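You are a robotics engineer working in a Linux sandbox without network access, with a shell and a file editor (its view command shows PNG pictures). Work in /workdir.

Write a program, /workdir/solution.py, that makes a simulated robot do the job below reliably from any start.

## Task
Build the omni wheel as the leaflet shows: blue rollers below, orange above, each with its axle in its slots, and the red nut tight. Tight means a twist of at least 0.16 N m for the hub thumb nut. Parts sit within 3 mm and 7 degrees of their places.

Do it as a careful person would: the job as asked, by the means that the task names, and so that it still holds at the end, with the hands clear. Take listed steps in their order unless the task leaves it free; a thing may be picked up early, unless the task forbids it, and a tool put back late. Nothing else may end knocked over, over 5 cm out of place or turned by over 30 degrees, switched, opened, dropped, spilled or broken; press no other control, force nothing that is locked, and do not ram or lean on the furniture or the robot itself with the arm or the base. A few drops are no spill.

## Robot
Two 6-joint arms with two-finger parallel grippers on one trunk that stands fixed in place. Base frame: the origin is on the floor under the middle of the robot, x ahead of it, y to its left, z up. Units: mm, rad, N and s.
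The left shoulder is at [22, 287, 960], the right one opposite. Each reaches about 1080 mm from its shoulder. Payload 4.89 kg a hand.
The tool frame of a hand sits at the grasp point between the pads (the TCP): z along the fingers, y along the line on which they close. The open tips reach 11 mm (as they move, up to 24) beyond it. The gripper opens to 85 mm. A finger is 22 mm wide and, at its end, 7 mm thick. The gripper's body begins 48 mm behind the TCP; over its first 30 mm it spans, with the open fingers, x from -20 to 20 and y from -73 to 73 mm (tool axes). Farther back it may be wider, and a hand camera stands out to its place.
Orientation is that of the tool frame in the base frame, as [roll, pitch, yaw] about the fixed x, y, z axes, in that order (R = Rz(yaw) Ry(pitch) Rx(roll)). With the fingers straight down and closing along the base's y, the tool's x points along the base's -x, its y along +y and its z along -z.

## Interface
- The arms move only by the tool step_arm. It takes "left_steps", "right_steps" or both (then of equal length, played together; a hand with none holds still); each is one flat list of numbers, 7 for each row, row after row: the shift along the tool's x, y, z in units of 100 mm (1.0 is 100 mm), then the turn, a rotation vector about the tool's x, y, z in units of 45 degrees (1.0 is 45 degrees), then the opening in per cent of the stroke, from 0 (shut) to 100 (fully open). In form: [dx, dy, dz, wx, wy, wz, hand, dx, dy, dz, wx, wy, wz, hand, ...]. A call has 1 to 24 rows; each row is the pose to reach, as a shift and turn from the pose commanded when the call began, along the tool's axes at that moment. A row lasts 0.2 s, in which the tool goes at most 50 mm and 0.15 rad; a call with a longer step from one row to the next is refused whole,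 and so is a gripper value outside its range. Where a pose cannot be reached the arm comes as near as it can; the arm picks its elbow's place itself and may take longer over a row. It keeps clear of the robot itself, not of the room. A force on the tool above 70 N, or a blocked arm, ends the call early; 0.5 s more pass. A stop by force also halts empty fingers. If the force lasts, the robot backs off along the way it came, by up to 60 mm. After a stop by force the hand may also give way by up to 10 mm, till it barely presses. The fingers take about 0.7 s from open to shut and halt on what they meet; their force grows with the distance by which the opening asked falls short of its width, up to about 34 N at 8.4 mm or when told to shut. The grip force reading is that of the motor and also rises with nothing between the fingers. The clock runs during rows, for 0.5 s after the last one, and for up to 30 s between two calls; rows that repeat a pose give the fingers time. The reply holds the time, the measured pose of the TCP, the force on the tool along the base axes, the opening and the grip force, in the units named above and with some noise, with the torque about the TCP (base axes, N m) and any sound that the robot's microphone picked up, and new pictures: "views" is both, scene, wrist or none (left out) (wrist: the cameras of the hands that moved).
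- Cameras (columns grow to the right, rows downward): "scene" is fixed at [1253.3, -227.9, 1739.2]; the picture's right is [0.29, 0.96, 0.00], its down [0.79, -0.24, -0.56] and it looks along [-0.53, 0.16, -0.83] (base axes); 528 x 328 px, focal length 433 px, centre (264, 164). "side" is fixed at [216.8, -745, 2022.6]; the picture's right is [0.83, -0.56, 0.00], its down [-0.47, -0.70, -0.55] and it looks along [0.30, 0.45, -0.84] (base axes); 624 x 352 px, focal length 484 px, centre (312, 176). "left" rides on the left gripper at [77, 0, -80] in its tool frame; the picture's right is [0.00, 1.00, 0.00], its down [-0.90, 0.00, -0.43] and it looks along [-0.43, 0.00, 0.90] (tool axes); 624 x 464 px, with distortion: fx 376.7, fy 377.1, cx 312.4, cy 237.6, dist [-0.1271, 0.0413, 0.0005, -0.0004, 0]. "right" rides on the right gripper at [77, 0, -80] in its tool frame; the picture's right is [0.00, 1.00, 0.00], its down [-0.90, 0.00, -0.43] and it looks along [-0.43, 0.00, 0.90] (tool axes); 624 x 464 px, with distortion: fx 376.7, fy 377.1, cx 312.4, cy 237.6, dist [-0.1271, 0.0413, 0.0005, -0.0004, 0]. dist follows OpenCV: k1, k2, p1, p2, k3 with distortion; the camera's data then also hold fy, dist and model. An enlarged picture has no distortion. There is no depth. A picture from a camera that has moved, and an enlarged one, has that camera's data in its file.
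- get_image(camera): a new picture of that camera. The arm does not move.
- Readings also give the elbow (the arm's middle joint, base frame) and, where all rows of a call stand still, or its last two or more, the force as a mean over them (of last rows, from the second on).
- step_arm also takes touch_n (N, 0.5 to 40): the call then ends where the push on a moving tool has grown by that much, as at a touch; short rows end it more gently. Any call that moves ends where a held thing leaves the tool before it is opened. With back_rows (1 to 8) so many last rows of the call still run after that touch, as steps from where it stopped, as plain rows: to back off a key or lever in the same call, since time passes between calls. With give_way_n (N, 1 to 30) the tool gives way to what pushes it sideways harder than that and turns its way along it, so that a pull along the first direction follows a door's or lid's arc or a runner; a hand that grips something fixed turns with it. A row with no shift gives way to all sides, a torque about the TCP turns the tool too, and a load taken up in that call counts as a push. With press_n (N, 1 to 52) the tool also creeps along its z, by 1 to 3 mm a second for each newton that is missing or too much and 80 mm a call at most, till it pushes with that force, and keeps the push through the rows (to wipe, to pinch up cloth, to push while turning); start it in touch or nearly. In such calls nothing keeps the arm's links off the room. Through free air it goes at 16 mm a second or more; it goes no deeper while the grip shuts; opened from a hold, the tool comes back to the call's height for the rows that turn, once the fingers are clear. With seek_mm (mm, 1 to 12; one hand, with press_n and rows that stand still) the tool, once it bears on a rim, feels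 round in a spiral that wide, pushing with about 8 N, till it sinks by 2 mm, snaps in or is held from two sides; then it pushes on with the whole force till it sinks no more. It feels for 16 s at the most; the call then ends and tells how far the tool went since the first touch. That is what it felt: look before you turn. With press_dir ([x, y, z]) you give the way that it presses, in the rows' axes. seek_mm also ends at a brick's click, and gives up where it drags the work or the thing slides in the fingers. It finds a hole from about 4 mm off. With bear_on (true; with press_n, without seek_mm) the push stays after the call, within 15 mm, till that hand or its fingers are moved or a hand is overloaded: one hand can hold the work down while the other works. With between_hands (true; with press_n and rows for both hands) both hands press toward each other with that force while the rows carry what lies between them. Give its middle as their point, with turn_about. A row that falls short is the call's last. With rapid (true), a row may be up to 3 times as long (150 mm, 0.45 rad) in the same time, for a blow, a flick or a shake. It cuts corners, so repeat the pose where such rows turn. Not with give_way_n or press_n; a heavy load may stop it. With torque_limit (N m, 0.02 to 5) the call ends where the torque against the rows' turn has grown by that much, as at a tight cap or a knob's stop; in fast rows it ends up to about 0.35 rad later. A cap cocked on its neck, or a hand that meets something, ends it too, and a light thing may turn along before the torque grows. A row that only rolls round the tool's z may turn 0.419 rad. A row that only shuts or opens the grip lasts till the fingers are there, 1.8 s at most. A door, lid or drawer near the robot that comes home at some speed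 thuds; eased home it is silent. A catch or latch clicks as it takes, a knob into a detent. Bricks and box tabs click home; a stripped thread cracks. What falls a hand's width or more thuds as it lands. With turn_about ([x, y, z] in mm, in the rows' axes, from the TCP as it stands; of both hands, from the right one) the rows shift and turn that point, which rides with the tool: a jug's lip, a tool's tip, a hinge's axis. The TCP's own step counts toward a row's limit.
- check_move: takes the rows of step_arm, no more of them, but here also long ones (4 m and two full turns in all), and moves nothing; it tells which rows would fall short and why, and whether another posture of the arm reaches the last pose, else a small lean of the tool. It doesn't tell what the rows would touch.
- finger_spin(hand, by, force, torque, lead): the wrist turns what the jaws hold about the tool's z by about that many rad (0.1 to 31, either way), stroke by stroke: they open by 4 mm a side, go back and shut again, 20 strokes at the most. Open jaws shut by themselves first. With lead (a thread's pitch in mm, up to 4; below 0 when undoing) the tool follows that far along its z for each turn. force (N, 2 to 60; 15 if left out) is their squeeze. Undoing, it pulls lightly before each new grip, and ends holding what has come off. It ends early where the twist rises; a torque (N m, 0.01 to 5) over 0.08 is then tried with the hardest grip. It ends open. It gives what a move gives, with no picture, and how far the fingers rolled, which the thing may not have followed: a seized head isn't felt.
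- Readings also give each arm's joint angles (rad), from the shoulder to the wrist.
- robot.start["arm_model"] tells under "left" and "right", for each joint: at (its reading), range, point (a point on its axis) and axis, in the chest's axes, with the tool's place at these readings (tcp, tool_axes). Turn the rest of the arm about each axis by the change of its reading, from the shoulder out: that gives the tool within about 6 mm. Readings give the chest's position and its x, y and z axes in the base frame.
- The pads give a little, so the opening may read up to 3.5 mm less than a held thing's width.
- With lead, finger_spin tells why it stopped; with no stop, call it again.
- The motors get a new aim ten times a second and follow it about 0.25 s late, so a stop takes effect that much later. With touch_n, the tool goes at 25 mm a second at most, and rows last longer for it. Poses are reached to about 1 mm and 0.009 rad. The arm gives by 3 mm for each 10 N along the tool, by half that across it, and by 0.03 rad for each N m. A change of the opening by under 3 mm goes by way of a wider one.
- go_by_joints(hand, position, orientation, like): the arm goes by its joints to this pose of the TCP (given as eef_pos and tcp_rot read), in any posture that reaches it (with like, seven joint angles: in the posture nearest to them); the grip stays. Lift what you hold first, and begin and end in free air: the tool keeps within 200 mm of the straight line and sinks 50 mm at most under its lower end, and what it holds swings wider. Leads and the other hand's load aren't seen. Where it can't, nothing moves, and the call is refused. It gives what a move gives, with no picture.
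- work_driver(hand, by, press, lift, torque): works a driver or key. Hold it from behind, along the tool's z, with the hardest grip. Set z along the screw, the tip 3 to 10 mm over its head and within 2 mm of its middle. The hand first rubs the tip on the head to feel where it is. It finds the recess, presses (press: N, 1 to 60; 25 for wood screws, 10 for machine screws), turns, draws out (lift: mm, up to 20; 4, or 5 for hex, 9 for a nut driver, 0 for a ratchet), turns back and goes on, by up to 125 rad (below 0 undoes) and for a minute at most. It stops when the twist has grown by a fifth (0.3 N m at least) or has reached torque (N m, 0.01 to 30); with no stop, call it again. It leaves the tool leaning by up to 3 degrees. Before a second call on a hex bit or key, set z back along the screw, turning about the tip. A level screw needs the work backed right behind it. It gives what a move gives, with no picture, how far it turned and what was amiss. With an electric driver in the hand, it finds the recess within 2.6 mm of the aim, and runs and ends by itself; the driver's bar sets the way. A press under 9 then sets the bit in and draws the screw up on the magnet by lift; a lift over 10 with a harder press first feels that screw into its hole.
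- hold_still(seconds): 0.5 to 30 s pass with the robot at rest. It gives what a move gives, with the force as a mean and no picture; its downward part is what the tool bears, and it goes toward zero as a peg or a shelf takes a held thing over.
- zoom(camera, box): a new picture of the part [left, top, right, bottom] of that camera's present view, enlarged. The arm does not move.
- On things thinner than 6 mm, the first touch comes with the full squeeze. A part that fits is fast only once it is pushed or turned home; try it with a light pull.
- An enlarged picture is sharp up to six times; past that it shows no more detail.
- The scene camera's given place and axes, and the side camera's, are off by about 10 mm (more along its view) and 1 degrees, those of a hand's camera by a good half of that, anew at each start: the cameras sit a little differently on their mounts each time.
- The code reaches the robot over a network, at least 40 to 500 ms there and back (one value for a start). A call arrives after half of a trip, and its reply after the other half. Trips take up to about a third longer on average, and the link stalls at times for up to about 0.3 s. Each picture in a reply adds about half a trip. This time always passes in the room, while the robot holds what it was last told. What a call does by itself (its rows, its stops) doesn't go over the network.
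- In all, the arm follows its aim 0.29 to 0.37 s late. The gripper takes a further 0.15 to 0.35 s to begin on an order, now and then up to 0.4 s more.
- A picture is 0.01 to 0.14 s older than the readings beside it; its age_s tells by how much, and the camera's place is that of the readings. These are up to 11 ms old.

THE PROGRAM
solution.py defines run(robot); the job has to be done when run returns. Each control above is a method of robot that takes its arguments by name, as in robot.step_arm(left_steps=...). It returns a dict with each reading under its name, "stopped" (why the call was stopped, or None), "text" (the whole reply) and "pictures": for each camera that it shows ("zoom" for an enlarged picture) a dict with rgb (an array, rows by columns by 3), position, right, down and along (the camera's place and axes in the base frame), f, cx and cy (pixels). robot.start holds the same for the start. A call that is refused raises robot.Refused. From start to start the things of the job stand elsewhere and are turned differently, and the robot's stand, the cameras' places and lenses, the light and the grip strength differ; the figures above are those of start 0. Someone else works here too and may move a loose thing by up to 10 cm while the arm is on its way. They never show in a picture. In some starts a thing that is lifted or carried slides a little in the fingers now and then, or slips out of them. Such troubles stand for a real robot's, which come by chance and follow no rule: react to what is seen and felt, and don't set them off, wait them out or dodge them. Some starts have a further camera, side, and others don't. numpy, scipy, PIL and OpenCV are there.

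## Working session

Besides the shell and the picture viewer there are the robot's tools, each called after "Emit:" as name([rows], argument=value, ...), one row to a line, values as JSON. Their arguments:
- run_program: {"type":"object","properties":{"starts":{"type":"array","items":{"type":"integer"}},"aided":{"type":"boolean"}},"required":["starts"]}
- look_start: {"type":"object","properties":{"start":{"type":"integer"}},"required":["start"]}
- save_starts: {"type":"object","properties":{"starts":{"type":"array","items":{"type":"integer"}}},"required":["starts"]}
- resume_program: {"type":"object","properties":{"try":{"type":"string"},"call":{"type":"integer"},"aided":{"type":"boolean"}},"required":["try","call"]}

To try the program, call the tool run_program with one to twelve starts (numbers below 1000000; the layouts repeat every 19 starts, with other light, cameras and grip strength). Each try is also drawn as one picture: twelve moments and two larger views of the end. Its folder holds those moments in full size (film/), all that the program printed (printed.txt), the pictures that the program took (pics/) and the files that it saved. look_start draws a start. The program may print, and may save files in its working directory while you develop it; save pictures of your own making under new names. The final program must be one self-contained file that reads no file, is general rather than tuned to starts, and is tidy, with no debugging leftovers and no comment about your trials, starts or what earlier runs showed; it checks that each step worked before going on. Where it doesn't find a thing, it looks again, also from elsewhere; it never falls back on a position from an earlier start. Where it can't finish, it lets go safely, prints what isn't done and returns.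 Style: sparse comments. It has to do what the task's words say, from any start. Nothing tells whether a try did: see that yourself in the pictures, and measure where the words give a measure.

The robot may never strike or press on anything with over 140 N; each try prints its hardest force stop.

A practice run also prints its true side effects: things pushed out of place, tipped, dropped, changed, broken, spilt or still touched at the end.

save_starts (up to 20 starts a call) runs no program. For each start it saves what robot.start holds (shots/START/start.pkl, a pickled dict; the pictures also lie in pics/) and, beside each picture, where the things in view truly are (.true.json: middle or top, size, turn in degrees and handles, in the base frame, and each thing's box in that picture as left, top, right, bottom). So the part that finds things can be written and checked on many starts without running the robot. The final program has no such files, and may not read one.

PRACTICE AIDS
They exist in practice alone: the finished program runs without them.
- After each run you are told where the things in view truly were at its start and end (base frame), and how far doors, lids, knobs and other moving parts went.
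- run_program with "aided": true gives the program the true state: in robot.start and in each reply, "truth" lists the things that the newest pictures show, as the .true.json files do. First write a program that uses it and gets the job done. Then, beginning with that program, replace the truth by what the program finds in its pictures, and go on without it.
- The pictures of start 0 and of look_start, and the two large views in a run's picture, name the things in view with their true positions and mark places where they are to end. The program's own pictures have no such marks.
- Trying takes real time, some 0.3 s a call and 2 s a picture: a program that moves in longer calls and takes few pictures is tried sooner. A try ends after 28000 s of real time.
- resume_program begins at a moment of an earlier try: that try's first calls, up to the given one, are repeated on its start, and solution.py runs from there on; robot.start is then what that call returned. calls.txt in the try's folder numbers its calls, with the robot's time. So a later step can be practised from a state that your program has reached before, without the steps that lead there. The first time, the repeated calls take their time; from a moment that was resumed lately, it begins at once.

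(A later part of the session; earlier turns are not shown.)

Emit:
run_program(starts=[38,40,41,44,46,48,50,52,54,56])

```text
start 38: the program ran to its end; ended at 652 s after 356 calls; force stops 0; side effects: none; picture: runs/020_start38/film.png
truly, at the start (base frame, mm): hub plate middle [799.0, -33.0, 776.0], turned -133.0 degrees; black spoke plate middle [876.0, 294.0, 764.0], turned 119.0 degrees; cover plate middle [836.0, -262.0, 758.0], turned -109.0 degrees; blue roller middle [650.0, 139.0, 751.0], turned 6.0 degrees; blue roller middle [908.0, 127.0, 759.0], turned -117.0 degrees; blue roller middle [757.0, -545.0, 751.0], turned 139.0 degrees; blue roller middle [656.0, -417.0, 750.0], turned -53.0 degrees; blue roller middle [822.0, 148.0, 759.0], turned -106.0 degrees; orange roller middle [658.0, -141.0, 751.0], turned -17.0 degrees; orange roller middle [661.0, 84.0, 751.0], turned 110.0 degrees; orange roller middle [631.0, -285.0, 751.0], turned 160.0 degrees; orange roller middle [696.0, -314.0, 759.0], turned -110.0 degrees; orange roller middle [813.0, -427.0, 759.0], turned 87.0 degrees; hub thumb nut middle [636.0, -353.0, 748.0], turned -90.0 degrees; omni cover board middle [790.0, -332.0, 746.0], turned -89.0 degrees; omni spoke board middle [817.0, 259.0, 746.0], turned -96.0 degrees
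truly, at the end (base frame, mm): hub plate middle [756.0, -11.0, 776.0], turned -132.0 degrees; black spoke plate middle [756.0, -12.0, 771.0], turned 84.0 degrees; cover plate middle [756.0, -13.0, 788.0], turned -60.0 degrees; blue roller middle [707.0, 10.0, 752.0], turned -24.0 degrees; blue roller middle [807.0, -1.0, 752.0], turned -168.0 degrees; blue roller middle [782.0, -58.0, 752.0], turned 120.0 degrees; blue roller middle [720.0, -51.0, 752.0], turned -132.0 degrees; blue roller middle [761.0, 41.0, 752.0], turned -96.0 degrees; orange roller middle [750.0, -64.0, 775.0], turned -96.0 degrees; orange roller middle [729.0, 33.0, 775.0], turned 120.0 degrees; orange roller middle [704.0, -22.0, 775.0], turned -168.0 degrees; orange roller middle [804.0, -33.0, 775.0], turned -24.0 degrees; orange roller middle [791.0, 27.0, 775.0], turned 48.0 degrees; hub thumb nut middle [755.0, -12.0, 806.0], turned -45.0 degrees; green lead middle [714.0, 611.0, 743.0]; omni cover board middle [790.0, -332.0, 746.0], turned -89.0 degrees
[648s] The wheel is built and its nut is tight.

start 40: the program ran to its end; ended at 700 s after 375 calls; force stops 0; side effects: none; picture: runs/020_start40/film.png
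truly, at the start (base frame, mm): hub plate middle [845.0, 63.0, 776.0], turned 67.0 degrees; black spoke plate middle [973.0, 370.0, 763.0], turned 6.0 degrees; cover plate middle [890.0, -171.0, 758.0], turned -99.0 degrees; blue roller middle [877.0, 332.0, 759.0], turned -177.0 degrees; blue roller middle [698.0, 419.0, 751.0], turned -3.0 degrees; blue roller middle [836.0, -367.0, 750.0], turned -122.0 degrees; blue roller middle [690.0, -364.0, 751.0], turned 22.0 degrees; blue roller middle [693.0, 178.0, 751.0], turned -37.0 degrees; orange roller middle [879.0, 481.0, 751.0], turned 113.0 degrees; orange roller middle [714.0, 287.0, 751.0], turned 64.0 degrees; orange roller middle [706.0, 31.0, 751.0], turned 177.0 degrees; orange roller middle [813.0, -60.0, 751.0], turned -30.0 degrees; orange roller middle [1011.0, -338.0, 751.0], turned -117.0 degrees; hub thumb nut middle [680.0, -182.0, 748.0], turned 85.0 degrees
truly, at the end (base frame, mm): hub plate middle [746.0, 24.0, 776.0], turned 67.0 degrees; black spoke plate middle [747.0, 25.0, 771.0], turned -76.0 degrees; cover plate middle [747.0, 23.0, 788.0], turned -76.0 degrees; blue roller middle [767.0, 74.0, 752.0], turned -112.0 degrees; blue roller middle [799.0, 21.0, 752.0], turned 175.0 degrees; blue roller middle [701.0, -2.0, 752.0], turned 31.0 degrees; blue roller middle [759.0, -26.0, 752.0], turned 103.0 degrees; blue roller middle [706.0, 59.0, 752.0], turned -41.0 degrees; orange roller middle [694.0, 29.0, 775.0], turned -4.0 degrees; orange roller middle [791.0, 52.0, 775.0], turned 32.0 degrees; orange roller middle [734.0, 76.0, 775.0], turned -77.0 degrees; orange roller middle [787.0, -10.0, 775.0], turned -40.0 degrees; orange roller middle [726.0, -24.0, 775.0], turned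 -113.0 degrees; hub thumb nut middle [746.0, 25.0, 806.0], turned 127.0 degrees
[81s] Trying again: trouble with the orange roller: it left the fingers.
[696s] The wheel is built and its nut is tight.

start 41: the program ran to its end; ended at 746 s after 404 calls; force stops 0; side effects: none; picture: runs/020_start41/film.png
truly, at the start (base frame, mm): hub plate middle [896.0, 53.0, 776.0], turned 69.0 degrees; black spoke plate middle [945.0, 368.0, 764.0], turned 109.0 degrees; cover plate middle [931.0, -189.0, 758.0], turned 8.0 degrees; blue roller middle [726.0, 513.0, 751.0], turned 15.0 degrees; blue roller middle [871.0, 181.0, 759.0], turned 47.0 degrees; blue roller middle [989.0, -313.0, 750.0], turned 147.0 degrees; blue roller middle [822.0, -459.0, 751.0], turned 33.0 degrees; blue roller middle [728.0, 162.0, 750.0], turned -155.0 degrees; orange roller middle [750.0, 91.0, 751.0], turned 95.0 degrees; orange roller middle [997.0, 190.0, 750.0], turned -173.0 degrees; orange roller middle [836.0, -321.0, 759.0], turned 12.0 degrees; orange roller middle [882.0, -438.0, 751.0], turned -82.0 degrees; orange roller middle [825.0, -233.0, 759.0], turned 13.0 degrees; hub thumb nut middle [688.0, -314.0, 748.0], turned -40.0 degrees; omni spoke board middle [853.0, 295.0, 746.0], turned -88.0 degrees; omni cover board middle [848.0, -210.0, 746.0], turned -90.0 degrees
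truly, at the end (base frame, mm): hub plate middle [750.0, 11.0, 776.0], turned 79.0 degrees; black spoke plate middle [750.0, 12.0, 771.0], turned 79.0 degrees; cover plate middle [752.0, 13.0, 788.0], turned 7.0 degrees; blue roller middle [704.0, 38.0, 752.0], turned 151.0 degrees; blue roller middle [802.0, 19.0, 752.0], turned 7.0 degrees; blue roller middle [773.0, -35.0, 752.0], turned 115.0 degrees; blue roller middle [712.0, -24.0, 752.0], turned 43.0 degrees; blue roller middle [761.0, 64.0, 752.0], turned -101.0 degrees; orange roller middle [728.0, 60.0, 775.0], turned 114.0 degrees; orange roller middle [698.0, 7.0, 775.0], turned -173.0 degrees; orange roller middle [739.0, -39.0, 775.0], turned 79.0 degrees; orange roller middle [789.0, 48.0, 775.0], turned 42.0 degrees; orange roller middle [796.0, -14.0, 775.0], turned -30.0 degrees; hub thumb nut middle [750.0, 13.0, 806.0], turned 4.0 degrees
[362s] Trying again: the fingers met something 3 mm above the orange roller.
[742s] The wheel is built and its nut is tight.

start 44: the program ran to its end; ended at 629 s after 351 calls; force stops 0; side effects: none; picture: runs/020_start44/film.png
truly, at the start (base frame, mm): hub plate middle [855.0, -17.0, 776.0], turned 81.0 degrees; black spoke plate middle [871.0, 361.0, 764.0], turned -82.0 degrees; cover plate middle [849.0, -226.0, 758.0], turned -97.0 degrees; blue roller middle [623.0, 301.0, 751.0], turned 83.0 degrees; blue roller middle [720.0, 14.0, 751.0], turned -113.0 degrees; blue roller middle [706.0, -73.0, 751.0], turned -135.0 degrees; blue roller middle [717.0, -250.0, 759.0], turned -54.0 degrees; blue roller middle [650.0, 395.0, 751.0], turned 100.0 degrees; orange roller middle [855.0, 90.0, 751.0], turned 100.0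 degrees; orange roller middle [792.0, 119.0, 751.0], turned 68.0 degrees; orange roller middle [641.0, -231.0, 751.0], turned -145.0 degrees; orange roller middle [655.0, -351.0, 751.0], turned 34.0 degrees; orange roller middle [734.0, -436.0, 751.0], turned 104.0 degrees; hub thumb nut middle [649.0, -139.0, 748.0], turned -143.0 degrees; omni cover board middle [808.0, -266.0, 746.0], turned -88.0 degrees; omni spoke board middle [808.0, 272.0, 746.0], turned -91.0 degrees
truly, at the end (base frame, mm): hub plate middle [749.0, 16.0, 776.0], turned 84.0 degrees; black spoke plate middle [749.0, 17.0, 771.0], turned -132.0 degrees; cover plate middle [750.0, 16.0, 788.0], turned -59.0 degrees; blue roller middle [755.0, 70.0, 752.0], turned 84.0 degrees; blue roller middle [701.0, 39.0, 752.0], turned 156.0 degrees; blue roller middle [713.0, -22.0, 752.0], turned -132.0 degrees; blue roller middle [775.0, -29.0, 752.0], turned -60.0 degrees; blue roller middle [801.0, 28.0, 752.0], turned 12.0 degrees; orange roller middle [797.0, -4.0, 775.0], turned -23.0 degrees; orange roller middle [784.0, 57.0, 775.0], turned 49.0 degrees; orange roller middle [744.0, -35.0, 775.0], turned -96.0 degrees; orange roller middle [697.0, 6.0, 775.0], turned -168.0 degrees; orange roller middle [723.0, 63.0, 775.0], turned 121.0 degrees; hub thumb nut middle [749.0, 17.0, 806.0], turned -165.0 degrees; green lead middle [714.0, 661.0, 743.0]; green plug middle [802.0, 616.0, 746.0], turned -90.0 degrees
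[625s] The wheel is built and its nut is tight.

start 46: the program ran to its end; ended at 671 s after 340 calls; force stops 0; side effects: none; picture: runs/020_start46/film.png
truly, at the start (base frame, mm): hub plate middle [686.0, -69.0, 776.0], turned -76.0 degrees; black spoke plate middle [684.0, 295.0, 764.0], turned -72.0 degrees; cover plate middle [835.0, -365.0, 756.0], turned -133.0 degrees; blue roller middle [630.0, 100.0, 759.0], turned 125.0 degrees; blue roller middle [818.0, 103.0, 751.0], turned 159.0 degrees; blue roller middle [831.0, -207.0, 751.0], turned 180.0 degrees; blue roller middle [538.0, -190.0, 751.0], turned 96.0 degrees; blue roller middle [751.0, 94.0, 759.0], turned -16.0 degrees; orange roller middle [813.0, -28.0, 751.0], turned 75.0 degrees; orange roller middle [586.0, 167.0, 759.0], turned 92.0 degrees; orange roller middle [577.0, -539.0, 751.0], turned -41.0 degrees; orange roller middle [676.0, -363.0, 759.0], turned 36.0 degrees; orange roller middle [542.0, -135.0, 751.0], turned 156.0 degrees; hub thumb nut middle [829.0, -84.0, 748.0], turned 84.0 degrees; omni cover board middle [698.0, -310.0, 746.0], turned -90.0 degrees; omni spoke board middle [671.0, 205.0, 746.0], turned -81.0 degrees
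truly, at the end (base frame, mm): hub plate middle [682.0, -66.0, 776.0], turned -71.0 degrees; black spoke plate middle [683.0, -67.0, 771.0], turned -71.0 degrees; cover plate middle [683.0, -69.0, 788.0], turned -71.0 degrees; blue roller middle [639.0, -37.0, 752.0], turned 145.0 degrees; blue roller middle [736.0, -68.0, 752.0], turned -179.0 degrees; blue roller middle [699.0, -118.0, 752.0], turned 109.0 degrees; blue roller middle [640.0, -99.0, 752.0], turned 37.0 degrees; blue roller middle [698.0, -17.0, 752.0], turned 72.0 degrees; orange roller middle [725.0, -36.0, 775.0], turned 37.0 degrees; orange roller middle [667.0, -18.0, 775.0], turned 109.0 degrees; orange roller middle [725.0, -98.0, 775.0], turned -35.0 degrees; orange roller middle [668.0, -118.0, 775.0], turned 73.0 degrees; orange roller middle [631.0, -68.0, 775.0], turned -179.0 degrees; hub thumb nut middle [683.0, -68.0, 806.0], turned 133.0 degrees; green lead middle [614.0, 611.0, 743.0]; green plug middle [702.0, 566.0, 746.0], turned -90.0 degrees
[350s] Trying again: trouble with the orange roller: stopped in row 9 (right hand): the held thin
[667s] The wheel is built and its nut is tight.

start 48: the program ran to its end; ended at 935 s after 475 calls; force stops 0; side effects: none; picture: runs/020_start48/film.png
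truly, at the start (base frame, mm): hub plate middle [859.0, -2.0, 776.0], turned -83.0 degrees; black spoke plate middle [908.0, 166.0, 764.0], turned -164.0 degrees; cover plate middle [867.0, -216.0, 758.0], turned -1.0 degrees; blue roller middle [898.0, 370.0, 759.0], turned -72.0 degrees; blue roller middle [704.0, 33.0, 751.0], turned 179.0 degrees; blue roller middle [789.0, -360.0, 759.0], turned 132.0 degrees; blue roller middle [966.0, -99.0, 751.0], turned 115.0 degrees; blue roller middle [717.0, 304.0, 751.0], turned -179.0 degrees; orange roller middle [709.0, 163.0, 751.0], turned 103.0 degrees; orange roller middle [700.0, 391.0, 751.0], turned -166.0 degrees; orange roller middle [689.0, -233.0, 751.0], turned -169.0 degrees; orange roller middle [729.0, -45.0, 751.0], turned 43.0 degrees; orange roller middle [976.0, -355.0, 751.0], turned 161.0 degrees; hub thumb nut middle [896.0, -400.0, 750.0], turned -51.0 degrees; omni spoke board middle [856.0, 270.0, 746.0], turned -89.0 degrees
truly, at the end (base frame, mm): hub plate middle [772.0, 0.0, 776.0], turned -80.0 degrees; black spoke plate middle [772.0, -2.0, 771.0], turned 136.0 degrees; cover plate middle [773.0, -2.0, 788.0], turned -8.0 degrees; blue roller middle [796.0, 45.0, 752.0], turned -116.0 degrees; blue roller middle [725.0, -26.0, 752.0], turned -152.0 degrees; blue roller middle [781.0, -54.0, 752.0], turned 100.0 degrees; blue roller middle [824.0, -10.0, 752.0], turned 172.0 degrees; blue roller middle [734.0, 35.0, 752.0], turned -44.0 degrees; orange roller middle [763.0, 50.0, 775.0], turned 100.0 degrees; orange roller middle [720.0, 5.0, 775.0], turned 172.0 degrees; orange roller middle [810.0, -38.0, 775.0], turned 136.0 degrees; orange roller middle [749.0, -49.0,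 775.0], turned 64.0 degrees; orange roller middle [818.0, 23.0, 775.0], turned -152.0 degrees; hub thumb nut middle [772.0, -2.0, 806.0], turned -89.0 degrees; green lead middle [764.0, 661.0, 743.0]
[148s] Trying again: the wheel has moved.
[394s] Trying again: trouble with the spoke plate: stopped in row 6 (left hand): the held thing l
[477s] Trying again: trouble with the spoke plate: stopped in row 18 (left hand): the held thing 
[930s] The wheel is built and its nut is tight.

start 50: the program ran to its end; ended at 862 s after 500 calls; force stops 0; side effects: none; picture: runs/020_start50/film.png
truly, at the start (base frame, mm): hub plate middle [839.0, -37.0, 776.0], turned -83.0 degrees; black spoke plate middle [902.0, 245.0, 764.0], turned 7.0 degrees; cover plate middle [878.0, -257.0, 758.0], turned -175.0 degrees; blue roller middle [718.0, 400.0, 751.0], turned -168.0 degrees; blue roller middle [888.0, 64.0, 751.0], turned -88.0 degrees; blue roller middle [794.0, -479.0, 751.0], turned -140.0 degrees; blue roller middle [958.0, -465.0, 750.0], turned -85.0 degrees; blue roller middle [736.0, 148.0, 759.0], turned 8.0 degrees; orange roller middle [723.0, -76.0, 751.0], turned -35.0 degrees; orange roller middle [686.0, 95.0, 751.0], turned -170.0 degrees; orange roller middle [677.0, -436.0, 751.0], turned 141.0 degrees; orange roller middle [678.0, -267.0, 751.0], turned -37.0 degrees; orange roller middle [694.0, -205.0, 750.0], turned -143.0 degrees; hub thumb nut middle [801.0, -147.0, 748.0], turned -48.0 degrees; omni cover board middle [848.0, -310.0, 746.0], turned -90.0 degrees; omni spoke board middle [848.0, 210.0, 746.0], turned -90.0 degrees
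truly, at the end (base frame, mm): hub plate middle [760.0, -18.0, 776.0], turned -64.0 degrees; black spoke plate middle [760.0, -19.0, 771.0], turned 11.0 degrees; cover plate middle [759.0, -20.0, 788.0], turned -133.0 degrees; blue roller middle [812.0, -11.0, 752.0], turned -171.0 degrees; blue roller middle [769.0, 33.0, 752.0], turned -99.0 degrees; blue roller middle [784.0, -66.0, 752.0], turned -64.0 degrees; blue roller middle [723.0, -56.0, 752.0], turned 44.0 degrees; blue roller middle [714.0, 5.0, 752.0], turned 152.0 degrees; orange roller middle [753.0, -71.0, 775.0], turned -97.0 degrees; orange roller middle [735.0, 27.0, 775.0], turned -61.0 degrees; orange roller middle [796.0, 19.0, 775.0], turned 46.0 degrees; orange roller middle [709.0, -29.0, 775.0], turned 10.0 degrees; orange roller middle [807.0, -42.0, 775.0], turned -25.0 degrees; hub thumb nut middle [760.0, -19.0, 806.0], turned 0.0 degrees; green lead middle [764.0, 611.0, 743.0]
[260s] Trying again: the blue roller does not go into its slots.
[318s] Trying again: the blue roller does not go into its slots.
[563s] Trying again: the orange roller does not go into its slots.
[858s] The wheel is built and its nut is tight.

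start 52: the program ran to its end; ended at 664 s after 358 calls; force stops 0; side effects: none; picture: runs/020_start52/film.png
truly, at the start (base frame, mm): hub plate middle [760.0, 87.0, 776.0], turned -98.0 degrees; black spoke plate middle [817.0, 234.0, 764.0], turned 92.0 degrees; cover plate middle [835.0, -352.0, 756.0], turned -16.0 degrees; blue roller middle [639.0, 284.0, 759.0], turned 119.0 degrees; blue roller middle [685.0, 367.0, 759.0], turned -11.0 degrees; blue roller middle [591.0, -9.0, 751.0], turned -14.0 degrees; blue roller middle [675.0, -159.0, 759.0], turned -91.0 degrees; blue roller middle [709.0, 473.0, 750.0], turned -65.0 degrees; orange roller middle [660.0, -46.0, 751.0], turned -109.0 degrees; orange roller middle [577.0, 283.0, 751.0], turned -49.0 degrees; orange roller middle [747.0, -93.0, 759.0], turned 119.0 degrees; orange roller middle [584.0, -131.0, 751.0], turned -122.0 degrees; orange roller middle [591.0, -215.0, 751.0], turned 114.0 degrees; hub thumb nut middle [876.0, 15.0, 748.0], turned -76.0 degrees; omni spoke board middle [742.0, 326.0, 746.0], turned -89.0 degrees; omni cover board middle [748.0, -210.0, 746.0], turned -90.0 degrees
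truly, at the end (base frame, mm): hub plate middle [722.0, 58.0, 776.0], turned -90.0 degrees; black spoke plate middle [722.0, 56.0, 771.0], turned 126.0 degrees; cover plate middle [723.0, 56.0, 788.0], turned -18.0 degrees; blue roller middle [692.0, 99.0, 752.0], turned 126.0 degrees; blue roller middle [754.0, 98.0, 752.0], turned -127.0 degrees; blue roller middle [672.0, 41.0, 752.0], turned 17.0 degrees; blue roller middle [722.0, 3.0, 752.0], turned -91.0 degrees; blue roller middle [771.0, 40.0, 752.0], turned 162.0 degrees; orange roller middle [690.0, 14.0, 775.0], turned -126.0 degrees; orange roller middle [672.0, 73.0, 775.0], turned 162.0 degrees; orange roller middle [752.0, 13.0, 775.0], turned 126.0 degrees; orange roller middle [771.0, 72.0, 775.0], turned 18.0 degrees; orange roller middle [722.0, 109.0, 775.0], turned 90.0 degrees; hub thumb nut middle [722.0, 56.0, 806.0], turned -58.0 degrees; omni spoke board middle [742.0, 326.0, 746.0], turned -89.0 degrees; green lead middle [664.0, 711.0, 743.0]
[72s] Trying again: trouble with the hub plate: stopped in row 6 (left hand): the held thing lef
[660s] The wheel is built and its nut is tight.

start 54: the program ran to its end; ended at 673 s after 379 calls; force stops 0; side effects: none; picture: runs/020_start54/film.png
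truly, at the start (base frame, mm): hub plate middle [810.0, 85.0, 776.0], turned -104.0 degrees; black spoke plate middle [893.0, 320.0, 764.0], turned 42.0 degrees; cover plate middle [890.0, -121.0, 758.0], turned -99.0 degrees; blue roller middle [695.0, 548.0, 751.0], turned -143.0 degrees; blue roller middle [680.0, 383.0, 751.0], turned 123.0 degrees; blue roller middle [922.0, -12.0, 750.0], turned -58.0 degrees; blue roller middle [915.0, -323.0, 751.0], turned 84.0 degrees; blue roller middle [774.0, 195.0, 751.0], turned 75.0 degrees; orange roller middle [968.0, 93.0, 751.0], turned 30.0 degrees; orange roller middle [777.0, 513.0, 751.0], turned 135.0 degrees; orange roller middle [683.0, -125.0, 751.0], turned -8.0 degrees; orange roller middle [683.0, 84.0, 751.0], turned 59.0 degrees; orange roller middle [973.0, -274.0, 751.0], turned -175.0 degrees; hub thumb nut middle [686.0, -211.0, 748.0], turned -100.0 degrees; omni spoke board middle [850.0, 358.0, 746.0], turned -90.0 degrees; omni cover board middle [848.0, -160.0, 746.0], turned -90.0 degrees
truly, at the end (base frame, mm): hub plate middle [730.0, 62.0, 776.0], turned -94.0 degrees; black spoke plate middle [730.0, 61.0, 771.0], turned 50.0 degrees; cover plate middle [730.0, 59.0, 788.0], turned -94.0 degrees; blue roller middle [678.0, 48.0, 752.0], turned -166.0 degrees; blue roller middle [702.0, 105.0, 752.0], turned 122.0 degrees; blue roller middle [778.0, 40.0, 752.0], turned -22.0 degrees; blue roller middle [726.0, 8.0, 752.0], turned 86.0 degrees; blue roller middle [764.0, 100.0, 752.0], turned 49.0 degrees; orange roller middle [781.0, 73.0, 775.0], turned 14.0 degrees; orange roller middle [682.0, 81.0, 775.0], turned 158.0 degrees; orange roller middle [696.0, 20.0, 775.0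], turned 50.0 degrees; orange roller middle [734.0, 113.0, 775.0], turned 86.0 degrees; orange roller middle [758.0, 16.0, 775.0], turned 122.0 degrees; hub thumb nut middle [730.0, 60.0, 806.0], turned -85.0 degrees; omni spoke board middle [850.0, 358.0, 746.0], turned -90.0 degrees
[668s] The wheel is built and its nut is tight.

start 56: the program ran to its end; ended at 685 s after 365 calls; force stops 0; side effects: none; picture: runs/020_start56/film.png
truly, at the start (base frame, mm): hub plate middle [774.0, 25.0, 776.0], turned -84.0 degrees; black spoke plate middle [805.0, 408.0, 764.0], turned 97.0 degrees; cover plate middle [769.0, -229.0, 758.0], turned -178.0 degrees; blue roller middle [764.0, 249.0, 759.0], turned 67.0 degrees; blue roller middle [731.0, 164.0, 751.0], turned 144.0 degrees; blue roller middle [904.0, -350.0, 750.0], turned -9.0 degrees; blue roller middle [582.0, -246.0, 751.0], turned -163.0 degrees; blue roller middle [632.0, 494.0, 751.0], turned 39.0 degrees; orange roller middle [796.0, 142.0, 751.0], turned -158.0 degrees; orange roller middle [603.0, 383.0, 751.0], turned 11.0 degrees; orange roller middle [606.0, -4.0, 751.0], turned 86.0 degrees; orange roller middle [658.0, 126.0, 751.0], turned -84.0 degrees; orange roller middle [689.0, -464.0, 751.0], turned -79.0 degrees; hub thumb nut middle [728.0, -336.0, 756.0], turned -128.0 degrees; omni cover board middle [751.0, -230.0, 746.0], turned -86.0 degrees; omni spoke board middle [770.0, 315.0, 746.0], turned -90.0 degrees
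truly, at the end (base frame, mm): hub plate middle [754.0, 16.0, 776.0], turned -87.0 degrees; black spoke plate middle [754.0, 14.0, 771.0], turned 57.0 degrees; cover plate middle [752.0, 14.0, 788.0], turned -159.0 degrees; blue roller middle [783.0, 58.0, 752.0], turned 57.0 degrees; blue roller middle [721.0, 56.0, 752.0], turned 128.0 degrees; blue roller middle [805.0, 0.0, 752.0], turned -15.0 degrees; blue roller middle [756.0, -39.0, 752.0], turned 93.0 degrees; blue roller middle [704.0, -4.0, 752.0], turned 21.0 degrees; orange roller middle [751.0, 67.0, 775.0], turned -87.0 degrees; orange roller middle [724.0, -30.0, 775.0], turned 57.0 degrees; orange roller middle [703.0, 28.0, 775.0], turned -16.0 degrees; orange roller middle [803.0, 33.0, 775.0], turned -159.0 degrees; orange roller middle [787.0, -27.0, 775.0], turned -52.0 degrees; hub thumb nut middle [754.0, 14.0, 806.0], turned -108.0 degrees; omni spoke board middle [770.0, 315.0, 746.0], turned -90.0 degrees; green lead middle [664.0, 711.0, 743.0]
[258s] Trying again: the spoke plate has moved.
[681s] The wheel is built and its nut is tight.
```

```bash
cd /workdir; for d in runs/020_start*; do echo -n "$(basename $d): twists "; grep twists $d/trace.txt | sed 's/.*twists \([0-9.]*\).*/\1/' | tr '\n' ' '; echo -n " nut heights "; grep " nut \[" $d/trace.txt | sed 's/.*nut \[[^]]*\] \([-0-9.]*\).*/\1/' | tr '\n' ' '; echo -n " mount "; grep " mount " $d/trace.txt | tail -1 | sed 's/.*mount \[\([^]]*\)\].*/\1/' | awk '{print $3}'; done; grep -n "trace\|log" src/e_job.py | cut -c1-80
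```

```text
020_start38: twists 0.31  nut heights -57.1 [482s c279 p67] pick right thumb nut [ 636. -354. 750.] 8.0 0.97  mount -0.78
020_start40: twists 0.31  nut heights -57.27 [525s c291 p73] pick right thumb nut [ 681. -181. 749.] 8.22 0.28  mount -0.48
020_start41: twists 0.42  nut heights -57.81 [578s c326 p76] pick right thumb nut [ 688. -314. 748.] 8.01 0.73  mount -0.89
020_start44: twists 0.33  nut heights -56.55 [473s c278 p69] pick right thumb nut [ 649. -139. 750.] 7.86 0.49  mount -0.32
020_start46: twists 0.33  nut heights -57.46 [502s c266 p65] pick right thumb nut [830. -84. 748.] 8.5 1.07  mount -0.48
020_start48: twists 0.32  nut heights -55.46 [753s c392 p96] pick right thumb nut [ 896. -401. 752.] 7.92 0.68  mount -0.35
020_start50: twists 0.35  nut heights -57.22 [701s c421 p97] pick right thumb nut [ 801. -146. 747.] 7.15 0.18  mount -0.11
020_start52: twists 0.33  nut heights -57.92 [500s c281 p70] pick left thumb nut [877. 15. 749.] 7.96 1.31  mount -0.63
020_start54: twists 0.31  nut heights -57.54 [508s c301 p72] pick right thumb nut [ 686. -211. 749.] 8.4 0.86  mount 0.06
020_start56: twists 0.33  nut heights -49.13 [520s c287 p72] pick right thumb nut [ 728. -336. 757.] 8.12 0.55  mount -0.46
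240:        trace("carry", hand.pose.p.round(), goal.p.round(), [p.p.round() for
378:            if quality: trace("pocket", k, ends - [[0, 0, -20], [0, 0, 20]],
419:            trace("down", hand.pose.p - tool.p, hand.read("wrist_force"), ha
463:            trace("mount", hand.pose.p - tool.p, hand.held.p, hand.held.axis
466:                trace("seek", hand.pose.p - tool.p, hand.reply)
468:                trace("mount", hand.pose.p - tool.p, hand.touched)
478:        trace("plate", self.wheel.inverse().apply(pose.p), np.degrees(wrap(p
522:            trace("stroke", hand.pose.p - grasp.p, wrap(hand.pose.yaw - np.p
542:        log = []
546:            log.append((push, hand.read("ft_torque")[2], hand.pose.p[2] - lo
557:        trace("twists", held, *np.array(log).T)
567:        trace("nut", pose.p - self.wheel.p, height, pose.axis)
```

```bash
cd /workdir && ls && ls src && cat mk.sh && wc -l src/*.py && grep -n "trace\|log" src/[a-w]_*.py
```

```text
ed.py
explore1.py
explore2.py
explore3.py
lib0.py
lint.py
mk.sh
pics
runs
shots
show.py
solution.py
src
start0
tmp
a_head.py
b_parts.py
b_view.py
b_vision.py
c_hand.py
d_bench.py
e_job.py
x_debug.py
#!/bin/sh
cd /workdir; cat src/[a-w]_*.py $@ > solution.py && python3 -m pyflakes solution.py 2>/dev/null; python3 -c "import ast;ast.parse(open('/workdir/solution.py').read())"; wc -l solution.py
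  122 src/a_head.py
  129 src/b_parts.py
   78 src/b_view.py
  275 src/b_vision.py
  166 src/c_hand.py
  236 src/d_bench.py
  599 src/e_job.py
   68 src/x_debug.py
 1673 total
src/b_view.py:69:        r, g, b = np.moveaxis(np.log((self.rgb if rgb is None else rgb) + 8) - self.hand.tint, -1, 0)
src/b_vision.py:12:    colours = np.log(colours[np.isfinite(colours[:, 0])] + 8)
src/b_vision.py:25:        return np.r_[weight * np.sign(r) * np.sqrt(np.log1p(r * r)), x / spread]
src/b_vision.py:164:    mask = cv2.morphologyEx(mask, cv2.MORPH_OPEN, np.ones((3, 3), np.uint8))
src/d_bench.py:21:    covered = cv2.morphologyEx(np.uint8(covered), cv2.MORPH_CLOSE, np.ones((3, 9), np.uint8))
src/d_bench.py:22:    wide = cv2.morphologyEx(covered, cv2.MORPH_OPEN, np.ones((1, int(220 / CELL) | 1), np.uint8))
src/d_bench.py:185:        self.bare = cv2.morphologyEx(cv2.medianBlur(bare, 5), cv2.MORPH_OPEN, np.ones((5, 5), np.uint8)) > 0
src/d_bench.py:196:        bare = cv2.morphologyEx(np.uint8(self.bare), cv2.MORPH_CLOSE, kernel)
src/e_job.py:240:        trace("carry", hand.pose.p.round(), goal.p.round(), [p.p.round() for p in way[::3]])
src/e_job.py:378:            if quality: trace("pocket", k, ends - [[0, 0, -20], [0, 0, 20]], quality)
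src/e_job.py:419:            trace("down", hand.pose.p - tool.p, hand.read("wrist_force"), hand.held.p, hand.held.axis)
src/e_job.py:463:            trace("mount", hand.pose.p - tool.p, hand.held.p, hand.held.axis, hand.touched)
src/e_job.py:466:                trace("seek", hand.pose.p - tool.p, hand.reply)
src/e_job.py:468:                trace("mount", hand.pose.p - tool.p, hand.touched)
src/e_job.py:478:        trace("plate", self.wheel.inverse().apply(pose.p), np.degrees(wrap(pose.yaw - self.wheel.yaw, FIFTH)), pose.axis)
src/e_job.py:522:            trace("stroke", hand.pose.p - grasp.p, wrap(hand.pose.yaw - np.pi - hand.toward(hand.pose.p)), hand.read("wrist_force"), hand.read("ft_torque"))
src/e_job.py:542:        log = []
src/e_job.py:546:            log.append((push, hand.read("ft_torque")[2], hand.pose.p[2] - lowest))
src/e_job.py:557:        trace("twists", held, *np.array(log).T)
src/e_job.py:567:        trace("nut", pose.p - self.wheel.p, height, pose.axis)
```

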